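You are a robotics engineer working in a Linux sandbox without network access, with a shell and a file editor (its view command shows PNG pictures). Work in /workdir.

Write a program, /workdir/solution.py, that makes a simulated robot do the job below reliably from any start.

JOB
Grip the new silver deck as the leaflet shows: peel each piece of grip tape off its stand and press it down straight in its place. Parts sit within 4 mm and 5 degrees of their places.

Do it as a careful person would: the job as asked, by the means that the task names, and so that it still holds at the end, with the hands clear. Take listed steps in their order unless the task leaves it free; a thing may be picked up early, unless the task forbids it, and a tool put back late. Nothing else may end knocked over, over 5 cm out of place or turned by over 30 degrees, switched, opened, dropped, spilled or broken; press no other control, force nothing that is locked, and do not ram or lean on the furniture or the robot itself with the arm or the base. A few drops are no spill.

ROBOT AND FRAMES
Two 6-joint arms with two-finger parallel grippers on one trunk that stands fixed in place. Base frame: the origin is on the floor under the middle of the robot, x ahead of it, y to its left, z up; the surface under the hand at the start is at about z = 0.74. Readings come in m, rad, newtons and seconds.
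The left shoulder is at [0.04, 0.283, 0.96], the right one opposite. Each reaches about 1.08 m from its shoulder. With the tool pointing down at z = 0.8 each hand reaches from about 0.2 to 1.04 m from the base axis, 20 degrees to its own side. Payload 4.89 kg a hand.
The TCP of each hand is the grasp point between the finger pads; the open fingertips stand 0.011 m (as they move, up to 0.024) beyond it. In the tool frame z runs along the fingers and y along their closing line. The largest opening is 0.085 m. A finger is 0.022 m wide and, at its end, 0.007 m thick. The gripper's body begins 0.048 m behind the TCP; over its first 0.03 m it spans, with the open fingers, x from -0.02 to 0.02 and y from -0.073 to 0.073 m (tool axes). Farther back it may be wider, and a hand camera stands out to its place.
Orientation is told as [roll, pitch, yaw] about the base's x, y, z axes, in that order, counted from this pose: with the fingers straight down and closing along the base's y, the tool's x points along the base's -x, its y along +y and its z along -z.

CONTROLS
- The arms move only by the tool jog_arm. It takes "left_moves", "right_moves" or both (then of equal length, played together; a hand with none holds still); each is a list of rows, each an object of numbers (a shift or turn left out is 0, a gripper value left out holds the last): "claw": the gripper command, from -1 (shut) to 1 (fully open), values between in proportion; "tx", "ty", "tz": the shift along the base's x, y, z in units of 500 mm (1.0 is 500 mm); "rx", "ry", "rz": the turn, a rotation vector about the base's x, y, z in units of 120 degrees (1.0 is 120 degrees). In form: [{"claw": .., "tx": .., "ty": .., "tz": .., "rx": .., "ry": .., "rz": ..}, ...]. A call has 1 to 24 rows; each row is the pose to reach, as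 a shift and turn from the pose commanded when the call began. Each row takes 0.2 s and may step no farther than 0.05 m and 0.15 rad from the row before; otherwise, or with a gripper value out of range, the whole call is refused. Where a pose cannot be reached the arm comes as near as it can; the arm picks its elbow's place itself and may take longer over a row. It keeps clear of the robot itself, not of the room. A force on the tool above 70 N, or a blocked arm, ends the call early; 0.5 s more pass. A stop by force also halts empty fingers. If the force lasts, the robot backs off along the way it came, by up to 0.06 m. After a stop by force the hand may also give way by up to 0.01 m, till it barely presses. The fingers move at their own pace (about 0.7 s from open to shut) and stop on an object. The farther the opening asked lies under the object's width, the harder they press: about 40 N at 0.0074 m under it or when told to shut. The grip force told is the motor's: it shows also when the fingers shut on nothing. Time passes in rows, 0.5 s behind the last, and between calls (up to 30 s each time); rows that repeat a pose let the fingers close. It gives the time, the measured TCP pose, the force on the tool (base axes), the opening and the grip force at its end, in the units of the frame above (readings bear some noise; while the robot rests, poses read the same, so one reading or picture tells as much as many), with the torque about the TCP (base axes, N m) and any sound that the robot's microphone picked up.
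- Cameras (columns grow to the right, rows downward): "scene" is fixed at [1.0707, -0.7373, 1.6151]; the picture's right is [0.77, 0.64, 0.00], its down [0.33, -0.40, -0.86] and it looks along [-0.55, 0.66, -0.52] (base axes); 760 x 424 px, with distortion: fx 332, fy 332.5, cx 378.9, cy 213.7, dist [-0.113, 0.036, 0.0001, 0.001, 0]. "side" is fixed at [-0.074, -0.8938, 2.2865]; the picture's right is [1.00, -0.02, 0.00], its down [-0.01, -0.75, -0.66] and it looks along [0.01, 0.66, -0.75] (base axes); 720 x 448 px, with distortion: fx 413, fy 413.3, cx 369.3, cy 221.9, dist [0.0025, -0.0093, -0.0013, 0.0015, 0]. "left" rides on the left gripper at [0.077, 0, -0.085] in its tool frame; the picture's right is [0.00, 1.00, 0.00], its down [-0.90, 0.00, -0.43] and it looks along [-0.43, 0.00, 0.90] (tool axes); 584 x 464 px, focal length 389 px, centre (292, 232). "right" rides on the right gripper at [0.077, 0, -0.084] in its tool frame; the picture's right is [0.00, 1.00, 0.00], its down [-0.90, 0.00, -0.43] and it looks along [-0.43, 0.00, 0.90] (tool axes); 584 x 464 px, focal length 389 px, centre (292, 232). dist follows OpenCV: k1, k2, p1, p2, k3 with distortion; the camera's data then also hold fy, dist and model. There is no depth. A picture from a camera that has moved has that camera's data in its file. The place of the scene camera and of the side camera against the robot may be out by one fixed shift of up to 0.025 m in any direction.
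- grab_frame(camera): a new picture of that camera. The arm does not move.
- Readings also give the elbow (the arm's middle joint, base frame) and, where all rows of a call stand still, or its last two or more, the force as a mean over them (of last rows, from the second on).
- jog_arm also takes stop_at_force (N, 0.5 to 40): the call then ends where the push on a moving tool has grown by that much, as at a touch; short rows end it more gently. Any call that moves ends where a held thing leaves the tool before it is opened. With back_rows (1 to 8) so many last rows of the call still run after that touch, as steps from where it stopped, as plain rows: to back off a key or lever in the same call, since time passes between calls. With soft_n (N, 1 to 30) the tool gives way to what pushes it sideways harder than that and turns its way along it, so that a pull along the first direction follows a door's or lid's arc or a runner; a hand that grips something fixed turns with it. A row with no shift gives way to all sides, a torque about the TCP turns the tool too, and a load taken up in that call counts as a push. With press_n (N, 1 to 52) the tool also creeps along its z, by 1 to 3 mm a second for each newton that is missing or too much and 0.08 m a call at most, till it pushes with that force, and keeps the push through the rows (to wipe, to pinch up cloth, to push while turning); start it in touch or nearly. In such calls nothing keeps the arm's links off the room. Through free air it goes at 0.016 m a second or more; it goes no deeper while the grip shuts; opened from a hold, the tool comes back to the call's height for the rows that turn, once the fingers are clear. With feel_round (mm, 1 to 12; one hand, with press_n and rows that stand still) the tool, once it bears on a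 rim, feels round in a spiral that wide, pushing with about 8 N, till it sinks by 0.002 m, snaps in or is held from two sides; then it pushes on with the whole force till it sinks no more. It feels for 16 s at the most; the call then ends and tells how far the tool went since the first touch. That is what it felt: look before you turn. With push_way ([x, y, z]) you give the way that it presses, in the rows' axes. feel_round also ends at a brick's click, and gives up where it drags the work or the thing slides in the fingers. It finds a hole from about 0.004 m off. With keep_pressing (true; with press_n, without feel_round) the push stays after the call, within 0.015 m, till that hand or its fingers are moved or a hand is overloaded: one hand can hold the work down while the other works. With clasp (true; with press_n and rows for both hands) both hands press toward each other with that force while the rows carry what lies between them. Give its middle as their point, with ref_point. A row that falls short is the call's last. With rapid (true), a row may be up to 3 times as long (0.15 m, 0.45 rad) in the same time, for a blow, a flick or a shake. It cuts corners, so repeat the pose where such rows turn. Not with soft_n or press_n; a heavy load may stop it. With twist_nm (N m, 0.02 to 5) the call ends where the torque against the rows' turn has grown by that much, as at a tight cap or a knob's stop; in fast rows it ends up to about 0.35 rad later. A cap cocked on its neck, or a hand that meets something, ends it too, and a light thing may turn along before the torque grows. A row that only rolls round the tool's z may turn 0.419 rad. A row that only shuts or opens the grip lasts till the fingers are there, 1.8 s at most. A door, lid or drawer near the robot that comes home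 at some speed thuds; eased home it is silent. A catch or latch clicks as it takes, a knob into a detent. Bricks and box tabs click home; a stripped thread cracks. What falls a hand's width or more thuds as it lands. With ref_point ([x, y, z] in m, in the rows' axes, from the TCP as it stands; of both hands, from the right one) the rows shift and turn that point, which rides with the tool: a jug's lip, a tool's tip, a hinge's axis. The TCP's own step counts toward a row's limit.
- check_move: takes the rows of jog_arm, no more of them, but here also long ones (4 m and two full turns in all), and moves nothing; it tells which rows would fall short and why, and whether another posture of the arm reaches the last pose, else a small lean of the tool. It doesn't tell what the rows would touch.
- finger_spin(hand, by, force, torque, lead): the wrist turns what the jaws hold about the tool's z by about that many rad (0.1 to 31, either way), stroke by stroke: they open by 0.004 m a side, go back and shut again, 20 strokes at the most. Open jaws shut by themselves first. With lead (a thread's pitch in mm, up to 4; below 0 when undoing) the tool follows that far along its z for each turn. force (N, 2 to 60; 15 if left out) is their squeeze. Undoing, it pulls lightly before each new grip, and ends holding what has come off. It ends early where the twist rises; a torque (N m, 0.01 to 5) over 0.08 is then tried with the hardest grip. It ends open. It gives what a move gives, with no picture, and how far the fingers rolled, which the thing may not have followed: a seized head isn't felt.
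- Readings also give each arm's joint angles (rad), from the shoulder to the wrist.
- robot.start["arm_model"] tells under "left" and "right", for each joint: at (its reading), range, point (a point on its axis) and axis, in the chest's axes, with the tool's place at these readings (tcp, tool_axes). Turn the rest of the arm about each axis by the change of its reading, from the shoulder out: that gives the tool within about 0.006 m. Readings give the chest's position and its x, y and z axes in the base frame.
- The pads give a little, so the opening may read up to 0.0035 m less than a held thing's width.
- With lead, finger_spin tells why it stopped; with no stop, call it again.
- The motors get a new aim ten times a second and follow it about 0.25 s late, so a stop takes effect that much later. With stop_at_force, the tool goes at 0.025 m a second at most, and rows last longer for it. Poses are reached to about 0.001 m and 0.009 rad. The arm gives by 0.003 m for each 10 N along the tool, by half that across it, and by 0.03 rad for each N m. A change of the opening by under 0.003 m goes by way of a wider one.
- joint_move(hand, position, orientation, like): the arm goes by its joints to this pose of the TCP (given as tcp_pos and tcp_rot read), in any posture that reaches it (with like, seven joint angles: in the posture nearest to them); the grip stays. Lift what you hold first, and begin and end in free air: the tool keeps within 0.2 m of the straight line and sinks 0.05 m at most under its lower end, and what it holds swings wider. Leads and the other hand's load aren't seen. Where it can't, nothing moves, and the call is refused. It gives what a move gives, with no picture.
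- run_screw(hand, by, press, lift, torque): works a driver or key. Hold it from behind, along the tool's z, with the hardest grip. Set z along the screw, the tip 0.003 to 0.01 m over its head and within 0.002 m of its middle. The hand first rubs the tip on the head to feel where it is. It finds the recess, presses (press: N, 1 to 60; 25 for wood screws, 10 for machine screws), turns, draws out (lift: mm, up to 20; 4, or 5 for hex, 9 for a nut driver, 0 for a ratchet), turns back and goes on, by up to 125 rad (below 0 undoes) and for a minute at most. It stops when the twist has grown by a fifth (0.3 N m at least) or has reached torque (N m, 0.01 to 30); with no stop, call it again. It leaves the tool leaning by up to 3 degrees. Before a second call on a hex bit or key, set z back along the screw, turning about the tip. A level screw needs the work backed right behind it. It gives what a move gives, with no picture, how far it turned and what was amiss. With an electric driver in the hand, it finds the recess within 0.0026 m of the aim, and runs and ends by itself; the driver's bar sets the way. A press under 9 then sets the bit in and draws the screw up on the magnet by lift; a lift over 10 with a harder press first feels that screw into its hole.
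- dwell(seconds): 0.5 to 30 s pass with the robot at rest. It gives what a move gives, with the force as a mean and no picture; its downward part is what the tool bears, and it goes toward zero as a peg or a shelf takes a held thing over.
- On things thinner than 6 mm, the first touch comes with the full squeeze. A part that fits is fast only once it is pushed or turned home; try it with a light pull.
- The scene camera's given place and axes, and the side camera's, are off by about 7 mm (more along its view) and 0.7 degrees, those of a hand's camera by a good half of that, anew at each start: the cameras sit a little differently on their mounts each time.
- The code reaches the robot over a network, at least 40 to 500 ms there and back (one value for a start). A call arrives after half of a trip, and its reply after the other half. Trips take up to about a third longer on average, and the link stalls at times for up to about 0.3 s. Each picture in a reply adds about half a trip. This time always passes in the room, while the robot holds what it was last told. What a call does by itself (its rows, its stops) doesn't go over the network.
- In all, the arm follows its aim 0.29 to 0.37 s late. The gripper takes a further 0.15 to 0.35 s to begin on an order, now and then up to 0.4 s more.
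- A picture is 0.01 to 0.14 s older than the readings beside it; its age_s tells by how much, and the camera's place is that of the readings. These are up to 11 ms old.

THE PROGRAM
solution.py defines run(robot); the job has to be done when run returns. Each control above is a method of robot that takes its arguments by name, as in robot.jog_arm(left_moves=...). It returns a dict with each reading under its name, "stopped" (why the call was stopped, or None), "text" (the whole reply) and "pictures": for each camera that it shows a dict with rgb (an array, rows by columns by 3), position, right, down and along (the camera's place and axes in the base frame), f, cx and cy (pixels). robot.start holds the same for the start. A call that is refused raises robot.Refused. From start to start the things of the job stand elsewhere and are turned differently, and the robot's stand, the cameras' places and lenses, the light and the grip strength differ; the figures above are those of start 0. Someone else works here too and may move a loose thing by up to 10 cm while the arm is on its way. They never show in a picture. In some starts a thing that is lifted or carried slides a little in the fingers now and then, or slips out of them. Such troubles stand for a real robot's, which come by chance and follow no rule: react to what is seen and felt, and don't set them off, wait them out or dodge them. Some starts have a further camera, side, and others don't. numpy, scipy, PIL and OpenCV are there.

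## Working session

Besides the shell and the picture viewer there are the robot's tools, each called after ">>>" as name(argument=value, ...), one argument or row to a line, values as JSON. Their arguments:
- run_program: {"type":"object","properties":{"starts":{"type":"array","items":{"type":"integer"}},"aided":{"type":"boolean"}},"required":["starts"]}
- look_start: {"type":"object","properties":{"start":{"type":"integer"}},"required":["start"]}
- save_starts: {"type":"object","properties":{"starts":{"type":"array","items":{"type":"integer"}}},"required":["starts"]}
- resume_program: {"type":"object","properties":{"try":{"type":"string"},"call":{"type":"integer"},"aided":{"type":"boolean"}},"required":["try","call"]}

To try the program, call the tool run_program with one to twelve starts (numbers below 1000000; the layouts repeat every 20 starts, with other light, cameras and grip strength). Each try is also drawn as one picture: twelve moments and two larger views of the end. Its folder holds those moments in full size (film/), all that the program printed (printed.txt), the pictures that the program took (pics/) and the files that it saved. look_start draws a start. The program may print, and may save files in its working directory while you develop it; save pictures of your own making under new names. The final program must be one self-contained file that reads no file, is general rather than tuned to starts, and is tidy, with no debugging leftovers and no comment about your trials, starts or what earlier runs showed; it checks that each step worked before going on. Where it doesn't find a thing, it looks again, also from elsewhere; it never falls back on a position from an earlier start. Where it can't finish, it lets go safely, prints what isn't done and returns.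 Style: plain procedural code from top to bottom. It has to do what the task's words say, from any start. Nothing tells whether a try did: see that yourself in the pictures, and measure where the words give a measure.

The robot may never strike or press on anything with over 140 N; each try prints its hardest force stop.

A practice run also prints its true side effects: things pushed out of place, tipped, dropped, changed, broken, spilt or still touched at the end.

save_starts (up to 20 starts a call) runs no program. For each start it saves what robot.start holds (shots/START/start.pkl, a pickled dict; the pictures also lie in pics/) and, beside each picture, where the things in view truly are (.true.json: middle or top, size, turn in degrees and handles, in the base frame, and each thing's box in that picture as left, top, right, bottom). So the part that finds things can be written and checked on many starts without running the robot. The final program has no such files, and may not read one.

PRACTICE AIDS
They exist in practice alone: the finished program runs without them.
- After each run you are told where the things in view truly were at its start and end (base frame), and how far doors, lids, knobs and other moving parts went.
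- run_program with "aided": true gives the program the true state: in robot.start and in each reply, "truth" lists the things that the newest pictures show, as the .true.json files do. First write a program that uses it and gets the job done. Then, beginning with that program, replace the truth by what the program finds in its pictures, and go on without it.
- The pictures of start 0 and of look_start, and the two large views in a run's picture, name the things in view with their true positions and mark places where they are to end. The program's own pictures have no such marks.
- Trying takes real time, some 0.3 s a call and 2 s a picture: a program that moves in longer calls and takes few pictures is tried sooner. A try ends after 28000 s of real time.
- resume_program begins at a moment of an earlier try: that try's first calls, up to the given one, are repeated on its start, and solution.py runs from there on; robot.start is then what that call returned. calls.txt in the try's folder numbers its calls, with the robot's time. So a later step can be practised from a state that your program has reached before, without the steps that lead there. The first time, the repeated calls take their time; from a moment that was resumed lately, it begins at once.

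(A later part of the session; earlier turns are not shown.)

>>> run_program(
  starts=[0,1,2,3,4,5,6,7,11,14,17,18],
)

```text
start 0: the program ran to its end; ended at 687 s after 225 calls; force stops 0; side effects: none; picture: runs/016_start0/film.png
truly, at the start (base frame, m): black grip tape strip middle [0.572, 0.367, 0.812], turned -90.0 degrees; black grip tape strip middle [0.57, 0.272, 0.812], turned -90.0 degrees; blue grip tape heel piece middle [0.571, -0.112, 0.811], turned -90.0 degrees; black grip tape chevron middle [0.571, 0.173, 0.811], turned -90.0 degrees; blue grip tape chevron middle [0.571, -0.297, 0.811], turned -90.0 degrees; red grip tape chevron middle [0.571, -0.015, 0.811], turned -90.0 degrees; blue grip tape chevron middle [0.571, -0.391, 0.811], turned -90.0 degrees; black grip tape chevron middle [0.571, -0.203, 0.811], turned -90.0 degrees; blue grip tape toe piece middle [0.571, 0.079, 0.811], turned -90.0 degrees; grease pot middle [0.826, -0.555, 0.762], turned -100.0 degrees; threadlock dropper middle [0.926, -0.56, 0.779], turned 90.0 degrees; grip tape kit board middle [0.666, -0.02, 0.776], turned -90.0 degrees
truly, at the end (base frame, m): black grip tape strip middle [0.714, 0.235, 0.78], turned -94.0 degrees; black grip tape strip middle [0.783, 0.233, 0.78], turned -88.0 degrees; blue grip tape heel piece middle [0.751, 0.155, 0.78], turned -90.0 degrees; black grip tape chevron middle [0.753, 0.108, 0.78], turned -90.0 degrees; blue grip tape chevron middle [0.571, -0.298, 0.811], turned -90.0 degrees; red grip tape chevron middle [0.571, -0.016, 0.811], turned -90.0 degrees; blue grip tape chevron middle [0.571, -0.392, 0.811], turned -90.0 degrees; black grip tape chevron middle [0.571, -0.204, 0.811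], turned -90.0 degrees; blue grip tape toe piece middle [0.571, 0.079, 0.811], turned -90.0 degrees; white axle bolt pack middle [0.646, 0.65, 0.751], turned -86.0 degrees
 approached as far as the arm can: row 1 (row 1: the arm would meet the robot's body; short by 0.01 m and 0.035 rad)
right joints allow a turn about the tool's z of: [1.396, -4.538]
chest position: [0.0001, -0.0001, 0.9602]
chest axes: [[1.0, 0.0, 0.0], [0.0, 1.0, 0.0], [0.0, 0.0, 1.0]]
SHARES [0.97 0.89 0.95 0.95 0.96 0.89 0.97 0.91] level 779.752955852192 deck [751.02 191.85   0.07] mounts [[2.86, 0.77, -3.8, -0.04, 0.56, -0.02], [-2.02, 0.28, -5.39, 0.08, -0.46, 0.3]] 5
  pick right [ 0.33 -0.65  0.3 ] 544.2
STOP right None [-4.66  0.37 19.17] [-0.3, 0.1, 0.0] ut of reach, approached as far as the arm can: row 6 (row 6: the arm would meet the robot's body; short by 0.007 m and 0.017 rad)
right joints allow a turn about the tool's z of: [1.396, -4.538]
chest position: [0.0001, -0.0001, 0.9602]
chest axes: [[1.0, 0.0, 0.0], [0.0, 1.0, 0.0], [0.0, 0.0, 1.0]]
STOP right None [ 15.49  -0.64 -65.61] [0.3, 1.1, 0.0] ut of reach, approached as far as the arm can: row 1 (row 1: the arm would meet the robot's body; short by 0.011 m and 0.035 rad)
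right joints allow a turn about the tool's z of: [1.396, -4.538]
chest position: [0.0001, -0.0001, 0.9602]
chest axes: [[1.0, 0.0, 0.0], [0.0, 1.0, 0.0], [0.0, 0.0, 1.0]]
SHARES [0.97 0.89 0.95 0.95 0.94 0.88 0.98 0.91] level 779.7346165069314 deck [750.84 192.03   0.09] mounts [[2.48, 0.27, -3.48, -0.1, 0.61, 0.02], [-2.29, 0.67, -5.66, 0.12, -0.45, 0.29]] 5
  pick right [-0.37 -0.58  0.41] 613.0
STOP right None [-5.08  0.84 20.66] [0.7, 1.0, 0.0] ut of reach, approached as far as the arm can: row 6 (row 6: the arm would meet the robot's body; short by 0.009 m and 0.017 rad)
right joints allow a turn about the tool's z of: [1.396, -4.538]
chest position: [0.0001, -0.0001, 0.9602]
chest axes: [[1.0, 0.0, 0.0], [0.0, 1.0, 0.0], [0.0, 0.0, 1.0]]
STOP right None [ 14.45  -0.2  -64.26] [-0.6, 0.5, 0.3] ut of reach, approached as far as the arm can: row 1 (row 1: the arm would meet the robot's body; short by 0.011 m and 0.035 rad)
right joints allow a turn about the tool's z of: [1.396, -4.538]
chest position: [0.0001, -0.0001, 0.9602]
chest axes: [[1.0, 0.0, 0.0], [0.0, 1.0, 0.0], [0.0, 0.0, 1.0]]
SHARES [0.97 0.89 0.95 0.94 0.94 0.89 0.97 0.91] level 779.5272153303457 deck [751.08 191.82   0.07] mounts [[2.81, 1.17, -3.36, 0.01, 0.56, -0.02], [-2.14, 0.34, -5.27, 0.09, -0.44, 0.3]] 5
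Stopped: the blue chevron could not be taken from its stand. Not done: blue chevron, red chevron, blue chevron, black chevron, blue toe piece

start 1: the program ran to its end; ended at 593 s after 209 calls; force stops 0; side effects: none; picture: runs/016_start1/film.png
truly, at the start (base frame, m): black grip tape strip middle [0.672, 0.367, 0.812], turned -90.0 degrees; black grip tape strip middle [0.67, 0.272, 0.812], turned -90.0 degrees; blue grip tape heel piece middle [0.671, -0.112, 0.811], turned -90.0 degrees; black grip tape chevron middle [0.671, 0.173, 0.811], turned -90.0 degrees; blue grip tape chevron middle [0.671, -0.297, 0.811], turned -90.0 degrees; red grip tape chevron middle [0.671, -0.015, 0.811], turned -90.0 degrees; blue grip tape chevron middle [0.671, -0.391, 0.811], turned -90.0 degrees; black grip tape chevron middle [0.671, -0.203, 0.811], turned -90.0 degrees; blue grip tape toe piece middle [0.671, 0.079, 0.811], turned -90.0 degrees; grip tape kit board middle [0.766, -0.02, 0.776], turned -90.0 degrees; new silver scooter deck middle [0.851, -0.041, 0.856], turned -90.0 degrees; grease pot middle [0.926, -0.555, 0.762], turned -100.0 degrees; paste pot middle [0.926, 0.515, 0.761], turned -100.0 degrees
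truly, at the end (base frame, m): black grip tape strip middle [0.82, 0.234, 0.78], turned -91.0 degrees; black grip tape strip middle [0.883, 0.232, 0.78], turned -86.0 degrees; blue grip tape heel piece middle [0.85, 0.154, 0.78], turned -90.0 degrees; black grip tape chevron middle [0.85, 0.107, 0.78], turned -91.0 degrees; blue grip tape chevron middle [0.85, 0.057, 0.78], turned -90.0 degrees; red grip tape chevron middle [0.851, 0.006, 0.78], turned -90.0 degrees; blue grip tape chevron middle [0.671, -0.392, 0.811], turned -90.0 degrees; black grip tape chevron middle [0.672, -0.204, 0.811], turned -90.0 degrees; blue grip tape toe piece middle [0.672, 0.079, 0.811], turned -90.0 degrees; white axle bolt pack middle [0.746, 0.65, 0.751], turned -86.0 degrees
4, 22.3]
  pressed [0.89 0.64 3.97] 287.2
The black far strip is pressed down 1.1 mm and 4.0 degrees from its place.
  pick left [ 0.32  0.06 -0.03] 291.5
  shut 0.0008 [1.1, 1.3, -0.7]
  peeled 0.0008 [-0.9, 0.4, 0.6]
  hover [0.59 0.28 0.07] 0.96 0.0008
  lay [-0.56 -0.31  0.04] 0.0008 [-1.8, -0.8, 0.0]
  released [-0.7  -0.58 -0.1 ]
  press 90 4.0 [-2.1, 0.1, 7.9]
  press 90 8.2 [-5.1, 0.6, 16.0]
  press 90 10.0 [-6.0, 4.2, 20.3]
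  press 90 10.5 [-6.4, -1.3, 20.5]
  press 90 11.0 [-4.6, -0.7, 18.8]
  press 90 11.9 [-3.6, 1.7, 21.0]
  press 90 12.2 [-6.3, -1.8, 25.6]
  press 90 11.2 [-8.1, 7.4, 26.2]
  pressed [-0.23 -1.16 -0.12] 359.1
The blue heel piece is pressed down 1.2 mm and 0.1 degrees from its place.
  pick left [0.18 0.33 0.16] 362.6
  shut 0.001 [1.2, 0.0, 3.0]
  peeled 0.001 [-0.3, -0.2, -0.7]
  hover [0.76 0.31 0.12] 0.98 0.001
  lay [1.3  0.93 0.86] 0.001 [0.0, 4.9, 0.2]
  lay [-0.67 -1.51 -0.36] 0.001 [0.7, -0.3, 0.1]
  released [-1.66 -0.92 -1.34]
  press 80 4.0 [0.1, 2.1, 3.3]
  press 80 9.6 [-3.4, 1.1, 13.7]
  press 80 12.1 [-5.0, 1.7, 17.6]
  press 80 13.4 [-5.7, 6.4, 18.1]
  press 80 14.0 [-7.1, 7.6, 25.5]
  press 80 12.9 [-6.0, 5.4, 19.4]
  press 80 13.7 [-7.3, 7.7, 22.2]
  pressed [-1.11 -1.22 -1.36] 433.9
The black chevron is pressed down 1.6 mm and 1.4 degrees from its place.
  pick right [1.06 0.12 0.4 ] 443.6
  shut 0.0007 [2.9, 0.3, 3.9]
  peeled 0.0007 [0.3, 0.4, 1.5]
  hover [0.2  0.83 0.23] 0.92 0.0007
  lay [2.11 0.18 0.3 ] 0.0007 [-0.8, 3.2, -0.5]
  lay [-0.23 -0.13 -0.01] 0.0007 [-1.1, 1.3, 0.1]
  released [-0.65 -0.33  0.18]
  press 62 4.0 [-0.1, -0.3, 3.9]
  press 62 9.4 [-0.1, -1.5, 8.8]
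  press 62 13.4 [-5.7, -5.2, 15.6]
  press 62 14.0 [-3.5, 0.5, 16.1]
  press 62 14.0 [-2.5, 0.8, 17.6]
  press 62 14.0 [-8.1, 1.5, 19.8]
  press 62 14.0 [-4.4, 1.6, 18.6]
  pressed [-0.25 -0.16  0.21] 516.8
The blue chevron is pressed down 0.3 mm and 0.2 degrees from its place.
  pick left [ 0.77 -0.46  0.06] 528.8
  shut 0.001 [1.4, 0.2, 0.0]
  peeled 0.001 [0.1, 0.7, -0.6]
  hover [0.76 0.48 0.24] 1.0 0.001
  lay [ 0.13 -0.96  1.07] 0.001 [1.3, 0.9, 0.3]
  released [-0.26 -0.41  0.17]
  press 70 4.0 [-3.8, -0.2, 4.8]
  press 70 9.2 [-4.0, 0.6, 11.1]
  press 70 12.4 [-1.9, 1.3, 13.7]
  press 70 14.0 [-5.7, 8.1, 25.1]
  press 70 13.1 [-7.4, 8.9, 20.7]
  press 70 13.5 [-8.8, 4.8, 21.4]
  press 70 13.6 [-1.0, 7.4, 19.5]
Stopped: the red chevron could not be pressed down. Not done: red chevron, blue chevron, black chevron, blue toe piece

start 2: the program ran to its end; ended at 1187 s after 408 calls; force stops 0; side effects: none; picture: runs/016_start2/film.png
truly, at the start (base frame, m): black grip tape strip middle [0.622, 0.367, 0.812], turned -90.0 degrees; black grip tape strip middle [0.62, 0.272, 0.812], turned -90.0 degrees; blue grip tape heel piece middle [0.621, -0.112, 0.811], turned -90.0 degrees; black grip tape chevron middle [0.621, 0.172, 0.811], turned -90.0 degrees; blue grip tape chevron middle [0.621, -0.298, 0.811], turned -90.0 degrees; red grip tape chevron middle [0.621, -0.016, 0.811], turned -90.0 degrees; blue grip tape chevron middle [0.621, -0.392, 0.811], turned -90.0 degrees; black grip tape chevron middle [0.621, -0.204, 0.811], turned -90.0 degrees; blue grip tape toe piece middle [0.621, 0.079, 0.811], turned -90.0 degrees; new silver scooter deck middle [0.801, -0.041, 0.856], turned -90.0 degrees; grip tape kit board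 middle [0.716, -0.02, 0.776], turned -90.0 degrees; grease pot middle [0.876, -0.555, 0.762], turned -100.0 degrees
truly, at the end (base frame, m): black grip tape strip middle [0.77, 0.234, 0.78], turned -89.0 degrees; black grip tape strip middle [0.833, 0.234, 0.78], turned -91.0 degrees; blue grip tape heel piece middle [0.802, 0.156, 0.78], turned -90.0 degrees; black grip tape chevron middle [0.801, 0.109, 0.78], turned -91.0 degrees; blue grip tape chevron middle [0.802, 0.059, 0.78], turned -90.0 degrees; red grip tape chevron middle [0.801, 0.01, 0.78], turned -91.0 degrees; blue grip tape chevron middle [0.801, -0.041, 0.78], turned -90.0 degrees; black grip tape chevron middle [0.803, -0.092, 0.78], turned -91.0 degrees; blue grip tape toe piece middle [0.803, -0.143, 0.78], turned -90.0 degrees; white axle bolt pack middle [0.696, 0.65, 0.751], turned -86.0 degrees
ron is pressed down 1.9 mm and 1.0 degrees from its place.
STOP left None [-1.95 -3.15 -3.29] [0.1, -1.1, 0.5] nger_force: 21.9
right_joint angles: [-0.48, -0.145, 0.0, 1.854, 1.71, 1.571, -0.485]
right_elbow: [0.0097, -0.3872, 1.381]
left joints allow a turn about the tool's z of: [2.443, -3.491]
chest position: [0.0001, -0.0001, 0.9602]
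chest axes: [[1.0, 0.0001, 0.0], [-0.0001, 1.0, 0.0], [0.0, 0.0, 1.0]]
  pick right [-0.25  0.01  0.19] 897.7
  shut 0.001 [0.5, -0.3, 0.1]
  peeled 0.001 [0.2, 0.6, -0.2]
  hover [ 0.4  -0.21  0.23] 1.0 0.001
  lay [5.35 1.08 0.6 ] 0.001 [-0.1, -1.1, 0.4]
  lay [-1.56 -1.17 -0.93] 0.001 [1.0, 0.8, -0.1]
  lay [-1.11  1.21  0.27] 0.001 [-2.4, -1.7, 0.0]
  released [-0.74  1.19 -0.13]
  press 90 4.0 [-2.4, -2.7, 8.2]
  press 90 8.1 [-3.4, -1.4, 15.3]
  press 90 10.1 [-2.2, -0.7, 17.6]
  press 90 11.5 [-7.0, 0.4, 20.3]
  press 90 12.0 [-6.3, 0.1, 22.2]
  press 90 11.9 [-8.2, -1.7, 24.2]
  press 90 11.3 [-5.5, 1.3, 19.9]
  pressed [-1.07  1.42 -0.24] 985.9
The blue chevron is pressed down 1.8 mm and 0.2 degrees from its place.
  pick right [ 0.57 -0.1   0.16] 990.5
  shut 0.0012 [0.1, -1.1, -0.6]
  peeled 0.0012 [-0.3, 0.5, -0.1]
  hover [ 0.83 -0.18  0.22] 1.0 0.0012
  lay [-1.93  0.15  0.36] 0.0012 [-0.6, 3.2, -0.2]
  lay [ 1.33  0.33 -0.81] 0.0012 [-0.1, 2.3, 0.4]
  released [ 1.43  0.05 -0.59]
  press 90 4.0 [-3.4, -3.3, 9.7]
  press 90 7.7 [-3.9, 0.1, 17.7]
  press 90 9.0 [-4.0, -0.1, 14.9]
  press 90 11.1 [-5.1, 4.0, 19.6]
  press 90 11.8 [-5.4, -2.4, 23.3]
  press 90 11.4 [-8.3, -1.8, 21.6]
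  press 90 11.6 [-6.7, 2.9, 24.5]
  pressed [ 0.76  0.04 -0.79] 1069.0
The black chevron is pressed down 0.8 mm and 0.8 degrees from its place.
  pick right [ 0.9  -0.31  0.27] 1072.8
  shut 0.0007 [-0.1, -0.3, 0.4]
  peeled 0.0007 [-0.4, 0.6, -0.4]
  hover [ 0.82 -0.08  0.14] 1.0 0.0007
  lay [ 2.44  0.73 -0.92] 0.0007 [-1.5, -1.0, -0.1]
  lay [ 1.83 -0.2   0.44] 0.0007 [-0.1, 0.1, 0.1]
  lay [-2.16  0.86  0.35] 0.0007 [-2.7, -2.6, 0.1]
  lay [ 0.8   0.2  -0.02] 0.0007 [-1.9, -0.9, -0.9]
  released [ 0.56  0.13 -0.3 ]
  press 90 4.0 [-1.9, -1.4, 8.7]
  press 90 8.0 [-4.0, -0.7, 14.4]
  press 90 10.3 [-5.5, -1.2, 18.1]
  press 90 11.4 [-6.7, 2.9, 21.8]
  press 90 11.5 [-6.4, -4.7, 23.8]
  press 90 11.0 [-6.0, -4.0, 22.7]
  press 90 10.8 [-5.7, 1.2, 20.2]
  press 90 11.3 [-2.6, -2.5, 19.9]
  press 90 11.9 [-4.3, 3.7, 22.8]
  pressed [ 0.83  0.01 -0.36] 1181.3
The blue toe piece is pressed down 0.8 mm and 0.4 degrees from its place.

start 3: the program ran to its end; ended at 856 s after 276 calls; force stops 0; side effects: none; picture: runs/016_start3/film.png
truly, at the start (base frame, m): black grip tape strip middle [0.722, 0.467, 0.812], turned -90.0 degrees; black grip tape strip middle [0.72, 0.372, 0.812], turned -90.0 degrees; blue grip tape heel piece middle [0.721, -0.012, 0.811], turned -90.0 degrees; black grip tape chevron middle [0.721, 0.272, 0.811], turned -90.0 degrees; blue grip tape chevron middle [0.721, -0.198, 0.811], turned -90.0 degrees; red grip tape chevron middle [0.721, 0.084, 0.811], turned -90.0 degrees; blue grip tape chevron middle [0.721, -0.292, 0.811], turned -90.0 degrees; black grip tape chevron middle [0.721, -0.104, 0.811], turned -90.0 degrees; blue grip tape toe piece middle [0.721, 0.179, 0.811], turned -90.0 degrees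; grip tape kit board middle [0.816, 0.08, 0.776], turned -90.0 degrees
truly, at the end (base frame, m): black grip tape strip middle [0.869, 0.333, 0.78], turned -89.0 degrees; black grip tape strip middle [0.932, 0.33, 0.78], turned -89.0 degrees; blue grip tape heel piece middle [0.902, 0.254, 0.78], turned -90.0 degrees; black grip tape chevron middle [0.901, 0.209, 0.78], turned -90.0 degrees; blue grip tape chevron middle [0.901, 0.158, 0.78], turned -90.0 degrees; red grip tape chevron middle [0.901, 0.108, 0.78], turned -90.0 degrees; blue grip tape chevron middle [0.902, 0.057, 0.781], turned -90.0 degrees; black grip tape chevron middle [0.903, 0.005, 0.78], turned -90.0 degrees; blue grip tape toe piece middle [0.9, -0.042, 0.78], turned -90.0 degrees
grees from its place.
  pick left [ 1.49 -0.9   0.39] 510.3
  shut 0.0009 [1.0, 0.1, -0.1]
  peeled 0.0009 [-0.8, -0.3, 0.4]
  hover [1.1  0.69 0.27] 0.87 0.0009
  lay [-0.61 -0.01 -0.35] 0.0009 [-0.5, 0.6, 0.4]
  released [-0.09  0.53  0.11]
  press 70 4.0 [-0.9, 0.1, 4.3]
  press 70 9.3 [-5.8, 0.6, 10.0]
  press 70 12.9 [-6.0, 4.9, 17.2]
  press 70 14.0 [-9.7, 5.7, 19.6]
  press 70 14.0 [-5.5, 4.6, 21.4]
  press 70 14.0 [-8.3, 5.9, 21.5]
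  press 70 14.0 [-2.8, 4.5, 21.2]
  pressed [0.21 0.19 0.  ] 574.8
The red chevron is pressed down 0.3 mm and 0.0 degrees from its place.
  pick left [2.01 0.2  0.3 ] 579.9
  shut 0.0008 [0.4, -0.1, -0.7]
  peeled 0.0008 [0.1, 0.1, 0.3]
  hover [1.39 0.94 0.15] 0.86 0.0008
  lay [ 4.26 -1.26 -0.48] 0.0008 [0.1, -1.1, -0.4]
  lay [-1.27  1.29  0.07] 0.0008 [0.1, -0.3, -0.6]
  lay [0.71 0.32 0.12] 0.0008 [-0.6, 1.7, 0.5]
  released [ 1.17 -0.2   0.69]
  press 70 4.0 [-1.6, 0.1, 5.5]
  press 70 8.9 [-2.6, 1.0, 11.0]
  press 70 12.2 [-1.6, 2.5, 15.9]
  press 70 14.0 [-5.5, 4.7, 19.4]
  press 70 14.0 [-2.8, 3.8, 19.7]
  press 70 14.0 [-5.9, 5.1, 18.9]
  press 70 14.0 [-5.0, 4.8, 18.1]
  pressed [ 1.65 -0.31  0.74] 674.7
The blue chevron is pressed down 1.7 mm and 0.7 degrees from its place.
  pick left [ 1.38 -0.49  0.29] 678.8
  shut 0.0008 [-0.4, -0.6, -0.2]
  peeled 0.0008 [-0.6, 0.0, 0.4]
  hover [1.65 0.32 0.18] 0.86 0.0008
  lay [-0.26 -0.69 -0.57] 0.0008 [0.8, -1.2, 0.2]
  released [ 2.57 -1.19 -0.01]
  press 62 4.0 [-0.9, 0.7, 5.3]
  press 62 9.0 [-2.7, 1.9, 10.2]
  press 62 12.6 [-3.4, 4.3, 15.6]
  press 62 14.0 [-6.2, 5.3, 18.0]
  press 62 14.0 [-4.8, 5.8, 18.6]
  press 62 14.0 [-5.0, 4.5, 18.6]
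  press 62 14.0 [-4.7, 6.9, 19.2]
  pressed [ 2.58 -1.44 -0.06] 744.4
The black chevron is pressed down 3.0 mm and 0.1 degrees from its place.
  pick right [ 1.14 -0.43  0.06] 759.6
  shut 0.0006 [1.5, 0.3, 0.3]
  peeled 0.0006 [-1.5, -0.2, -1.0]
  hover [1.4  1.02 0.15] 0.81 0.0006
  lay [ 1.64  1.45 -0.5 ] 0.0006 [-0.6, 0.7, 0.3]
  lay [ 0.72  1.19 -0.09] 0.0006 [0.6, 0.4, 0.1]
  released [-0.73  1.29 -0.29]
  press 62 4.0 [-2.2, -0.6, 4.0]
  press 62 9.4 [-2.8, -1.5, 11.3]
  press 62 12.6 [-4.9, -2.1, 16.4]
  press 62 14.0 [-4.5, -0.6, 19.1]
  press 62 14.0 [-6.0, -4.8, 18.1]
  press 62 14.0 [-4.2, -2.4, 19.7]
  press 62 14.0 [-6.3, -1.7, 21.0]
  press 62 14.0 [-7.4, -2.5, 19.5]
  press 62 14.0 [-4.4, -2.5, 19.5]
  pressed [-0.04  1.7  -0.12] 849.7
The blue toe piece is pressed down 1.7 mm and 0.1 degrees from its place.

start 4: the program ran to its end; ended at 769 s after 268 calls; force stops 0; side effects: none; picture: runs/016_start4/film.png
truly, at the start (base frame, m): black grip tape strip middle [0.622, 0.317, 0.812], turned -90.0 degrees; black grip tape strip middle [0.62, 0.222, 0.812], turned -90.0 degrees; blue grip tape heel piece middle [0.621, -0.162, 0.811], turned -90.0 degrees; black grip tape chevron middle [0.621, 0.123, 0.811], turned -90.0 degrees; blue grip tape chevron middle [0.621, -0.347, 0.811], turned -90.0 degrees; red grip tape chevron middle [0.621, -0.065, 0.811], turned -90.0 degrees; blue grip tape chevron middle [0.621, -0.441, 0.811], turned -90.0 degrees; black grip tape chevron middle [0.621, -0.253, 0.811], turned -90.0 degrees; blue grip tape toe piece middle [0.621, 0.029, 0.811], turned -90.0 degrees; grip tape kit board middle [0.716, -0.07, 0.776], turned -90.0 degrees
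truly, at the end (base frame, m): black grip tape strip middle [0.768, 0.183, 0.78], turned -88.0 degrees; black grip tape strip middle [0.831, 0.184, 0.78], turned -91.0 degrees; blue grip tape heel piece middle [0.799, 0.107, 0.78], turned -91.0 degrees; black grip tape chevron middle [0.801, 0.059, 0.78], turned -90.0 degrees; blue grip tape chevron middle [0.8, 0.008, 0.78], turned -90.0 degrees; red grip tape chevron middle [0.801, -0.044, 0.78], turned -90.0 degrees; blue grip tape chevron middle [0.801, -0.093, 0.78], turned -90.0 degrees; black grip tape chevron middle [0.801, -0.143, 0.78], turned -90.0 degrees; blue grip tape toe piece middle [0.8, -0.193, 0.78], turned -90.0 degrees; white axle bolt pack middle [0.696, 0.6, 0.751], turned -86.0 degrees
12.0 [-6.2, 2.3, 20.8]
  press 80 12.3 [-6.6, -2.2, 22.1]
  pressed [-0.78 -0.44  0.08] 473.9
The blue chevron is pressed down 0.9 mm and 0.1 degrees from its place.
  pick right [ 0.94 -0.76  0.31] 477.5
  shut 0.0006 [1.7, 0.4, 0.9]
  peeled 0.0006 [0.2, -0.6, 0.4]
  hover [0.58 1.2  0.06] 1.0 0.0006
  lay [-0.85  1.69 -0.63] 0.0006 [-1.7, 0.7, 0.4]
  lay [ 0.17 -1.58  0.8 ] 0.0006 [0.8, -1.0, -0.2]
  released [ 0.2  -1.13  0.14]
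  press 90 4.0 [0.8, 0.2, 7.6]
  press 90 8.3 [-4.4, -1.4, 16.3]
  press 90 10.0 [-3.4, 0.1, 16.7]
  press 90 11.6 [-4.2, 2.9, 22.0]
  press 90 11.6 [-4.3, 0.6, 22.3]
  press 90 11.5 [-7.3, -1.9, 22.9]
  pressed [ 0.26 -1.26  0.13] 548.0
The red chevron is pressed down 1.3 mm and 0.1 degrees from its place.
  pick right [2.   0.08 0.35] 552.7
  shut 0.0007 [0.3, 0.2, 0.3]
  peeled 0.0007 [0.1, -0.2, 0.0]
  hover [ 0.95  1.22 -0.05] 0.83 0.0007
  lay [ 0.43  0.46 -0.38] 0.0007 [-1.4, -0.5, 0.7]
  released [-0.14  0.24  0.18]
  press 90 4.0 [-4.2, -2.0, 6.5]
  press 90 8.7 [-5.6, -3.2, 14.4]
  press 90 10.9 [-2.3, -1.2, 20.4]
  press 90 11.4 [-8.1, 0.8, 22.8]
  press 90 11.2 [-7.2, 1.6, 21.5]
  press 90 11.3 [-5.9, 0.8, 24.3]
  press 90 10.6 [-6.0, -1.8, 22.4]
  pressed [-0.15  0.12  0.02] 615.6
The blue chevron is pressed down 0.2 mm and 0.0 degrees from its place.
  pick right [ 1.13 -0.5   0.41] 619.3
  shut 0.0007 [1.3, -0.5, 0.0]
  peeled 0.0007 [0.1, 0.2, 0.6]
  hover [1.15 1.13 0.05] 0.88 0.0007
  lay [ 2.13 -0.03  0.02] 0.0007 [0.7, 0.2, -0.2]
  lay [0.58 0.2  0.03] 0.0007 [2.9, -0.9, -1.1]
  released [-0.16  0.45 -0.23]
  press 90 4.0 [-0.4, -1.3, 5.5]
  press 90 8.9 [-6.4, -0.8, 15.4]
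  press 90 10.9 [-4.2, 0.7, 21.6]
  press 90 11.0 [-6.5, 0.5, 23.1]
  press 90 10.7 [-7.6, 4.6, 24.3]
  press 90 10.0 [-5.8, 1.7, 18.3]
  pressed [ 0.23  0.36 -0.27] 691.0
The black chevron is pressed down 0.4 mm and 0.3 degrees from its place.
  pick right [ 0.7  -0.68  0.13] 694.6
  shut 0.0008 [1.6, -0.2, 3.1]
  peeled 0.0008 [-0.8, 0.2, 0.4]
  hover [ 1.28  0.92 -0.07] 0.85 0.0008
  lay [-0.24  0.82  0.03] 0.0008 [-1.8, -0.8, 0.9]
  released [-0.23  0.23  0.42]
  press 90 4.0 [-1.4, -1.0, 6.1]
  press 90 8.8 [-4.5, -1.0, 17.1]
  press 90 10.2 [-4.6, -1.7, 16.4]
  press 90 11.9 [-8.1, -4.4, 21.3]
  press 90 12.1 [-3.4, -1.9, 22.0]
  press 90 12.1 [-7.2, 0.8, 20.5]
  press 90 12.6 [-6.6, -2.3, 24.1]
  press 90 12.0 [-5.8, 1.1, 21.8]
  pressed [0.17 0.43 0.37] 763.4
The blue toe piece is pressed down 0.5 mm and 0.4 degrees from its place.

start 5: the program ran to its end; ended at 721 s after 259 calls; force stops 0; side effects: none; picture: runs/016_start5/film.png
truly, at the start (base frame, m): black grip tape strip middle [0.622, 0.417, 0.812], turned -90.0 degrees; black grip tape strip middle [0.62, 0.322, 0.812], turned -90.0 degrees; blue grip tape heel piece middle [0.621, -0.062, 0.811], turned -90.0 degrees; black grip tape chevron middle [0.621, 0.222, 0.811], turned -90.0 degrees; blue grip tape chevron middle [0.621, -0.248, 0.811], turned -90.0 degrees; red grip tape chevron middle [0.621, 0.034, 0.811], turned -90.0 degrees; blue grip tape chevron middle [0.621, -0.342, 0.811], turned -90.0 degrees; black grip tape chevron middle [0.621, -0.154, 0.811], turned -90.0 degrees; blue grip tape toe piece middle [0.621, 0.129, 0.811], turned -90.0 degrees; new silver scooter deck middle [0.801, 0.009, 0.856], turned -90.0 degrees
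truly, at the end (base frame, m): black grip tape strip middle [0.769, 0.282, 0.78], turned -88.0 degrees; black grip tape strip middle [0.832, 0.284, 0.78], turned -90.0 degrees; blue grip tape heel piece middle [0.8, 0.207, 0.78], turned -90.0 degrees; black grip tape chevron middle [0.801, 0.16, 0.78], turned -89.0 degrees; blue grip tape chevron middle [0.801, 0.108, 0.78], turned -90.0 degrees; red grip tape chevron middle [0.802, 0.059, 0.78], turned -90.0 degrees; blue grip tape chevron middle [0.801, 0.009, 0.78], turned -91.0 degrees; black grip tape chevron middle [0.8, -0.043, 0.78], turned -90.0 degrees; blue grip tape toe piece middle [0.798, -0.094, 0.78], turned -91.0 degrees; white axle bolt pack middle [0.696, 0.7, 0.751], turned -86.0 degrees
.5, 23.5]
  pressed [ 0.13 -0.72 -0.04] 425.1
The blue chevron is pressed down 0.7 mm and 0.0 degrees from its place.
  pick left [1.08 0.06 0.68] 428.5
  shut 0.0009 [0.7, 0.0, 0.0]
  peeled 0.0009 [0.4, -0.7, 0.7]
  hover [0.91 0.36 0.15] 0.87 0.0009
  lay [ 0.95 -1.24  0.07] 0.0009 [-0.6, 0.1, 0.0]
  lay [0.36 0.28 1.02] 0.0009 [-0.2, 2.3, -0.2]
  released [0.88 0.87 0.12]
  press 90 4.0 [-0.9, 1.4, 7.1]
  press 90 8.5 [-3.6, -0.2, 16.7]
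  press 90 10.1 [-6.9, 6.5, 19.3]
  press 90 10.9 [-5.3, 5.0, 18.3]
  press 90 12.0 [-6.3, 5.6, 22.5]
  press 90 11.8 [-5.7, 6.6, 22.2]
  pressed [1.1  0.71 0.09] 497.3
The red chevron is pressed down 1.3 mm and 0.1 degrees from its place.
  pick right [0.25 0.43 0.25] 507.0
  shut 0.0008 [1.3, 0.8, 0.1]
  peeled 0.0008 [0.5, 0.2, 0.4]
  hover [1.23 0.41 0.15] 0.85 0.0008
  lay [0.91 0.71 0.01] 0.0008 [0.8, 0.5, 0.6]
  released [ 0.68  1.15 -0.56]
  press 80 4.0 [0.0, -0.7, 4.6]
  press 80 9.2 [-3.5, -2.0, 13.4]
  press 80 11.8 [-6.3, -3.3, 18.9]
  press 80 12.7 [-3.6, 2.1, 20.2]
  press 80 13.3 [-6.7, -0.6, 20.3]
  press 80 13.8 [-6.4, -0.7, 23.8]
  press 80 13.2 [-5.4, 2.1, 22.2]
  pressed [ 0.5   1.09 -0.67] 568.0
The blue chevron is pressed down 1.2 mm and 0.7 degrees from its place.
  pick right [0.79 0.16 0.27] 571.5
  shut 0.0009 [0.7, 1.2, 2.3]
  peeled 0.0009 [-0.8, -0.4, -0.1]
  hover [1.55 0.23 0.09] 0.86 0.0009
  lay [-0.84 -0.52  0.26] 0.0009 [0.3, -2.2, 0.5]
  released [-0.81 -0.54 -0.01]
  press 90 4.0 [-2.5, -1.7, 8.9]
  press 90 7.9 [-4.7, -3.2, 15.2]
  press 90 10.0 [-4.6, -2.7, 17.9]
  press 90 11.2 [-3.5, 0.1, 17.7]
  press 90 12.5 [-7.4, 2.7, 22.1]
  press 90 12.5 [-4.6, 2.7, 23.0]
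  press 90 12.2 [-7.8, 2.3, 23.1]
  pressed [-0.6  -0.31 -0.08] 630.9
The black chevron is pressed down 0.7 mm and 0.1 degrees from its place.
  pick right [1.73 0.16 0.31] 634.6
  shut 0.0008 [-0.4, 0.3, 0.3]
  peeled 0.0008 [-0.3, 0.0, -0.8]
  hover [1.76 0.34 0.13] 0.85 0.0008
  lay [ 2.57 -0.64  0.86] 0.0008 [-0.2, 0.5, -0.4]
  lay [-1.7  -0.43 -0.45] 0.0008 [-0.1, 0.2, 0.2]
  released [-2.37  0.07 -0.63]
  press 90 4.0 [-1.7, -1.3, 7.5]
  press 90 8.3 [-3.0, -2.0, 14.1]
  press 90 10.7 [-4.8, -1.6, 18.7]
  press 90 11.7 [-2.9, -1.6, 18.7]
  press 90 12.7 [-5.3, -4.8, 24.0]
  press 90 12.1 [-2.5, -0.3, 20.3]
  press 90 12.6 [-4.1, 2.3, 22.6]
  press 90 12.4 [-7.7, -5.3, 25.7]
  press 90 11.3 [-7.0, 0.6, 21.9]
  pressed [-2.33  0.2  -0.91] 715.7
The blue toe piece is pressed down 2.3 mm and 0.9 degrees from its place.

start 6: the program ran to its end; ended at 720 s after 267 calls; force stops 0; side effects: none; picture: runs/016_start6/film.png
truly, at the start (base frame, m): black grip tape strip middle [0.672, 0.467, 0.812], turned -90.0 degrees; black grip tape strip middle [0.67, 0.372, 0.812], turned -90.0 degrees; blue grip tape heel piece middle [0.671, -0.012, 0.811], turned -90.0 degrees; black grip tape chevron middle [0.671, 0.272, 0.811], turned -90.0 degrees; blue grip tape chevron middle [0.671, -0.198, 0.811], turned -90.0 degrees; red grip tape chevron middle [0.671, 0.084, 0.811], turned -90.0 degrees; blue grip tape chevron middle [0.671, -0.292, 0.811], turned -90.0 degrees; black grip tape chevron middle [0.671, -0.104, 0.811], turned -90.0 degrees; blue grip tape toe piece middle [0.671, 0.179, 0.811], turned -90.0 degrees; grip tape kit board middle [0.766, 0.08, 0.776], turned -90.0 degrees; new silver scooter deck middle [0.851,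 0.059, 0.856], turned -90.0 degrees
truly, at the end (base frame, m): black grip tape strip middle [0.82, 0.334, 0.78], turned -89.0 degrees; black grip tape strip middle [0.883, 0.333, 0.78], turned -89.0 degrees; blue grip tape heel piece middle [0.851, 0.257, 0.78], turned -90.0 degrees; black grip tape chevron middle [0.85, 0.209, 0.78], turned -91.0 degrees; blue grip tape chevron middle [0.851, 0.158, 0.78], turned -90.0 degrees; red grip tape chevron middle [0.851, 0.11, 0.78], turned -92.0 degrees; blue grip tape chevron middle [0.85, 0.057, 0.78], turned -90.0 degrees; black grip tape chevron middle [0.851, 0.006, 0.78], turned -90.0 degrees; blue grip tape toe piece middle [0.854, -0.042, 0.78], turned -90.0 degrees
ue chevron is pressed down 0.5 mm and 0.2 degrees from its place.
  pick left [0.7  0.28 0.17] 417.4
  shut 0.0007 [1.0, 0.4, 2.3]
  peeled 0.0007 [0.9, 0.4, 0.4]
  hover [ 0.3  -0.03  0.27] 1.0 0.0007
  lay [ 1.14 -1.43  1.75] 0.0007 [0.9, 0.2, -0.1]
  lay [-0.22  1.28 -1.19] 0.0007 [-1.4, 2.0, 0.7]
  released [-0.76  1.95 -1.51]
  press 80 4.0 [-2.3, 1.1, 5.3]
  press 80 9.0 [-4.1, 1.8, 13.1]
  press 80 11.7 [-3.8, 1.0, 16.7]
  press 80 13.3 [-7.0, 5.9, 19.1]
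  press 80 14.0 [-6.3, 6.0, 23.0]
  press 80 13.7 [-6.4, 7.3, 23.9]
  press 80 13.1 [-7.3, 4.9, 21.8]
  pressed [-0.39  1.55 -1.53] 486.3
The red chevron is pressed down 1.6 mm and 1.5 degrees from its place.
  pick right [0.14 0.3  0.23] 495.7
  shut 0.0004 [1.4, 0.2, -0.1]
  peeled 0.0004 [-0.5, 0.6, 0.7]
  hover [ 0.88 -0.46  0.2 ] 0.99 0.0004
  lay [ 1.41  1.03 -0.13] 0.0004 [1.1, 0.2, -0.2]
  lay [-0.76 -0.21 -0.18] 0.0004 [0.1, 0.1, -0.7]
  released [-0.64 -0.49 -0.  ]
  press 62 4.0 [-0.3, 0.5, 4.2]
  press 62 9.3 [-3.7, -2.0, 9.8]
  press 62 13.0 [-3.3, -2.0, 17.3]
  press 62 14.0 [-2.9, 1.6, 17.8]
  press 62 14.0 [-4.1, 1.3, 18.4]
  press 62 14.0 [-5.9, -0.8, 20.5]
  press 62 14.0 [-5.9, -1.0, 20.0]
  pressed [-0.63 -0.14  0.03] 566.6
The blue chevron is pressed down 0.6 mm and 0.0 degrees from its place.
  pick left [ 0.62  0.19 -0.08] 578.5
  shut 0.0007 [0.4, -0.8, -0.2]
  peeled 0.0007 [-0.9, -1.0, 0.4]
  hover [0.21 0.46 0.15] 1.0 0.0007
  lay [ 0.54 -0.48  0.49] 0.0007 [-0.4, -0.4, -0.3]
  released [-0.35 -0.07  0.08]
  press 70 4.0 [-1.3, 0.7, 4.0]
  press 70 9.4 [-2.8, 1.7, 11.7]
  press 70 12.5 [-4.2, 2.9, 16.7]
  press 70 14.0 [-6.6, 5.1, 20.5]
  press 70 14.0 [-6.0, 5.8, 19.9]
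  press 70 14.0 [-5.7, 8.4, 21.3]
  press 70 14.0 [-6.4, 6.6, 21.3]
  pressed [ 0.25 -0.32  0.14] 636.0
The black chevron is pressed down 0.4 mm and 0.1 degrees from its place.
  pick right [ 1.16 -0.45  0.14] 648.2
  shut 0.0007 [-0.4, -0.2, -0.2]
  peeled 0.0007 [-0.5, 0.0, -0.2]
  hover [ 0.81 -0.23  0.09] 1.0 0.0007
  lay [ 1.14  0.1  -0.02] 0.0007 [-0.2, 2.6, -0.1]
  released [3.15 0.62 0.43]
  press 70 4.0 [-0.3, 0.3, 5.4]
  press 70 9.0 [-1.8, -0.8, 12.6]
  press 70 11.8 [-5.2, -4.4, 17.2]
  press 70 13.2 [-2.0, -1.5, 19.8]
  press 70 13.9 [-8.2, -7.1, 21.2]
  press 70 14.0 [-6.3, -2.8, 20.5]
  press 70 14.0 [-5.1, -1.4, 22.1]
  press 70 14.0 [-3.6, -2.6, 22.0]
  press 70 14.0 [-5.5, 0.8, 21.7]
  pressed [3.72 1.3  0.48] 715.0
The blue toe piece is pressed down 3.9 mm and 0.5 degrees from its place.

start 7: the program ran to its end; ended at 767 s after 262 calls; force stops 0; side effects: none; picture: runs/016_start7/film.png
truly, at the start (base frame, m): black grip tape strip middle [0.622, 0.367, 0.812], turned -90.0 degrees; black grip tape strip middle [0.62, 0.272, 0.812], turned -90.0 degrees; blue grip tape heel piece middle [0.621, -0.112, 0.811], turned -90.0 degrees; black grip tape chevron middle [0.621, 0.173, 0.811], turned -90.0 degrees; blue grip tape chevron middle [0.621, -0.297, 0.811], turned -90.0 degrees; red grip tape chevron middle [0.621, -0.015, 0.811], turned -90.0 degrees; blue grip tape chevron middle [0.621, -0.391, 0.811], turned -90.0 degrees; black grip tape chevron middle [0.621, -0.203, 0.811], turned -90.0 degrees; blue grip tape toe piece middle [0.621, 0.079, 0.811], turned -90.0 degrees; grip tape kit board middle [0.716, -0.02, 0.776], turned -90.0 degrees
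truly, at the end (base frame, m): black grip tape strip middle [0.768, 0.233, 0.78], turned -90.0 degrees; black grip tape strip middle [0.83, 0.233, 0.78], turned -88.0 degrees; blue grip tape heel piece middle [0.8, 0.157, 0.78], turned -90.0 degrees; black grip tape chevron middle [0.8, 0.109, 0.78], turned -90.0 degrees; blue grip tape chevron middle [0.802, 0.06, 0.78], turned -90.0 degrees; red grip tape chevron middle [0.801, 0.007, 0.78], turned -90.0 degrees; blue grip tape chevron middle [0.802, -0.042, 0.78], turned -90.0 degrees; black grip tape chevron middle [0.801, -0.092, 0.78], turned -90.0 degrees; blue grip tape toe piece middle [0.801, -0.143, 0.78], turned -90.0 degrees; white axle bolt pack middle [0.696, 0.65, 0.751], turned -86.0 degrees
-5.4, -5.4, 18.0]
  press 70 14.0 [-3.7, -2.9, 19.4]
  press 70 14.0 [-6.5, -5.5, 20.1]
  press 70 14.0 [-3.4, -1.0, 20.6]
  pressed [ 0.41  2.42 -0.16] 472.4
The blue chevron is pressed down 2.5 mm and 0.2 degrees from its place.
  pick left [ 0.98 -0.6   0.37] 485.2
  shut 0.0008 [1.0, -0.9, 0.3]
  peeled 0.0008 [0.5, 0.9, 0.1]
  hover [0.47 0.12 0.16] 1.0 0.0008
  lay [-0.09 -0.39  0.61] 0.0008 [-0.4, -1.5, -0.1]
  released [-0.06 -0.19 -0.01]
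  press 80 4.0 [-1.7, 1.7, 5.1]
  press 80 9.1 [-4.2, 0.7, 12.9]
  press 80 11.8 [-7.9, 3.7, 18.7]
  press 80 12.8 [-6.5, 6.5, 20.7]
  press 80 13.2 [-8.7, 5.8, 20.7]
  press 80 13.6 [-5.9, 3.1, 22.3]
  press 80 13.5 [-4.7, 5.6, 23.1]
  pressed [ 0.48 -0.38 -0.03] 546.8
The red chevron is pressed down 0.6 mm and 0.0 degrees from its place.
  pick right [ 0.75 -0.01  0.19] 557.9
  shut 0.0005 [0.7, 0.8, 0.5]
  peeled 0.0005 [-0.2, -0.6, 0.5]
  hover [0.54 0.14 0.11] 0.99 0.0005
  lay [0.52 1.13 0.22] 0.0005 [-2.9, 0.5, 1.1]
  released [0.05 1.49 0.1 ]
  press 90 4.0 [-2.3, -1.4, 8.3]
  press 90 8.1 [-5.1, -1.6, 14.6]
  press 90 10.3 [-4.6, -2.7, 18.1]
  press 90 11.5 [-7.7, -2.7, 18.8]
  press 90 12.5 [-6.0, -1.0, 23.4]
  press 90 12.0 [-6.1, -1.5, 22.0]
  press 90 12.0 [-6.0, -1.8, 21.3]
  pressed [0.37 1.19 0.09] 622.7
The blue chevron is pressed down 1.2 mm and 0.1 degrees from its place.
  pick right [ 0.87 -0.33  0.2 ] 626.4
  shut 0.0008 [-0.1, -0.1, -0.2]
  peeled 0.0008 [-0.3, 0.1, 0.0]
  hover [0.27 0.43 0.07] 1.0 0.0008
  lay [-0.37  1.4   0.09] 0.0008 [-1.0, -0.1, -0.2]
  released [-0.32  0.96  0.24]
  press 90 4.0 [-2.7, -1.1, 9.4]
  press 90 7.8 [-3.1, -1.6, 15.4]
  press 90 9.8 [-7.0, 1.3, 18.7]
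  press 90 10.8 [-5.1, 0.7, 21.6]
  press 90 10.9 [-6.5, -1.5, 21.8]
  press 90 10.9 [-6.4, -1.6, 22.4]
  pressed [-0.35  1.26  0.3 ] 686.9
The black chevron is pressed down 1.3 mm and 0.3 degrees from its place.
  pick right [ 0.24 -0.43  0.31] 690.9
  shut 0.0009 [1.1, -0.1, -0.3]
  peeled 0.0009 [0.0, -0.1, 0.5]
  hover [0.81 0.7  0.17] 1.0 0.0009
  lay [-0.24  0.79 -0.18] 0.0009 [-1.6, -0.6, 0.0]
  released [-0.5   0.6  -0.07]
  press 90 4.0 [-2.7, -0.8, 7.8]
  press 90 8.3 [-5.2, -1.7, 16.6]
  press 90 9.9 [-2.2, -2.0, 18.2]
  press 90 11.0 [-7.0, -3.1, 21.9]
  press 90 11.1 [-5.8, -1.6, 21.3]
  press 90 11.3 [-4.3, -1.1, 20.0]
  press 90 11.9 [-6.0, -3.5, 24.5]
  press 90 11.1 [-6.0, -1.8, 21.4]
  pressed [ 0.85  0.54 -0.08] 761.4
The blue toe piece is pressed down 1.0 mm and 0.1 degrees from its place.

start 11: the program ran to its end; ended at 607 s after 217 calls; force stops 0; side effects: none; picture: runs/016_start11/film.png
truly, at the start (base frame, m): black grip tape strip middle [0.572, 0.267, 0.812], turned -90.0 degrees; black grip tape strip middle [0.57, 0.172, 0.812], turned -90.0 degrees; blue grip tape heel piece middle [0.571, -0.212, 0.811], turned -90.0 degrees; black grip tape chevron middle [0.571, 0.072, 0.811], turned -90.0 degrees; blue grip tape chevron middle [0.571, -0.398, 0.811], turned -90.0 degrees; red grip tape chevron middle [0.571, -0.116, 0.811], turned -90.0 degrees; blue grip tape chevron middle [0.571, -0.492, 0.811], turned -90.0 degrees; black grip tape chevron middle [0.571, -0.304, 0.811], turned -90.0 degrees; blue grip tape toe piece middle [0.571, -0.021, 0.811], turned -90.0 degrees; grip tape kit board middle [0.666, -0.12, 0.776], turned -90.0 degrees; new silver scooter deck middle [0.751, -0.141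, 0.856], turned -90.0 degrees; grease pot middle [0.826, -0.655, 0.762], turned -100.0 degrees
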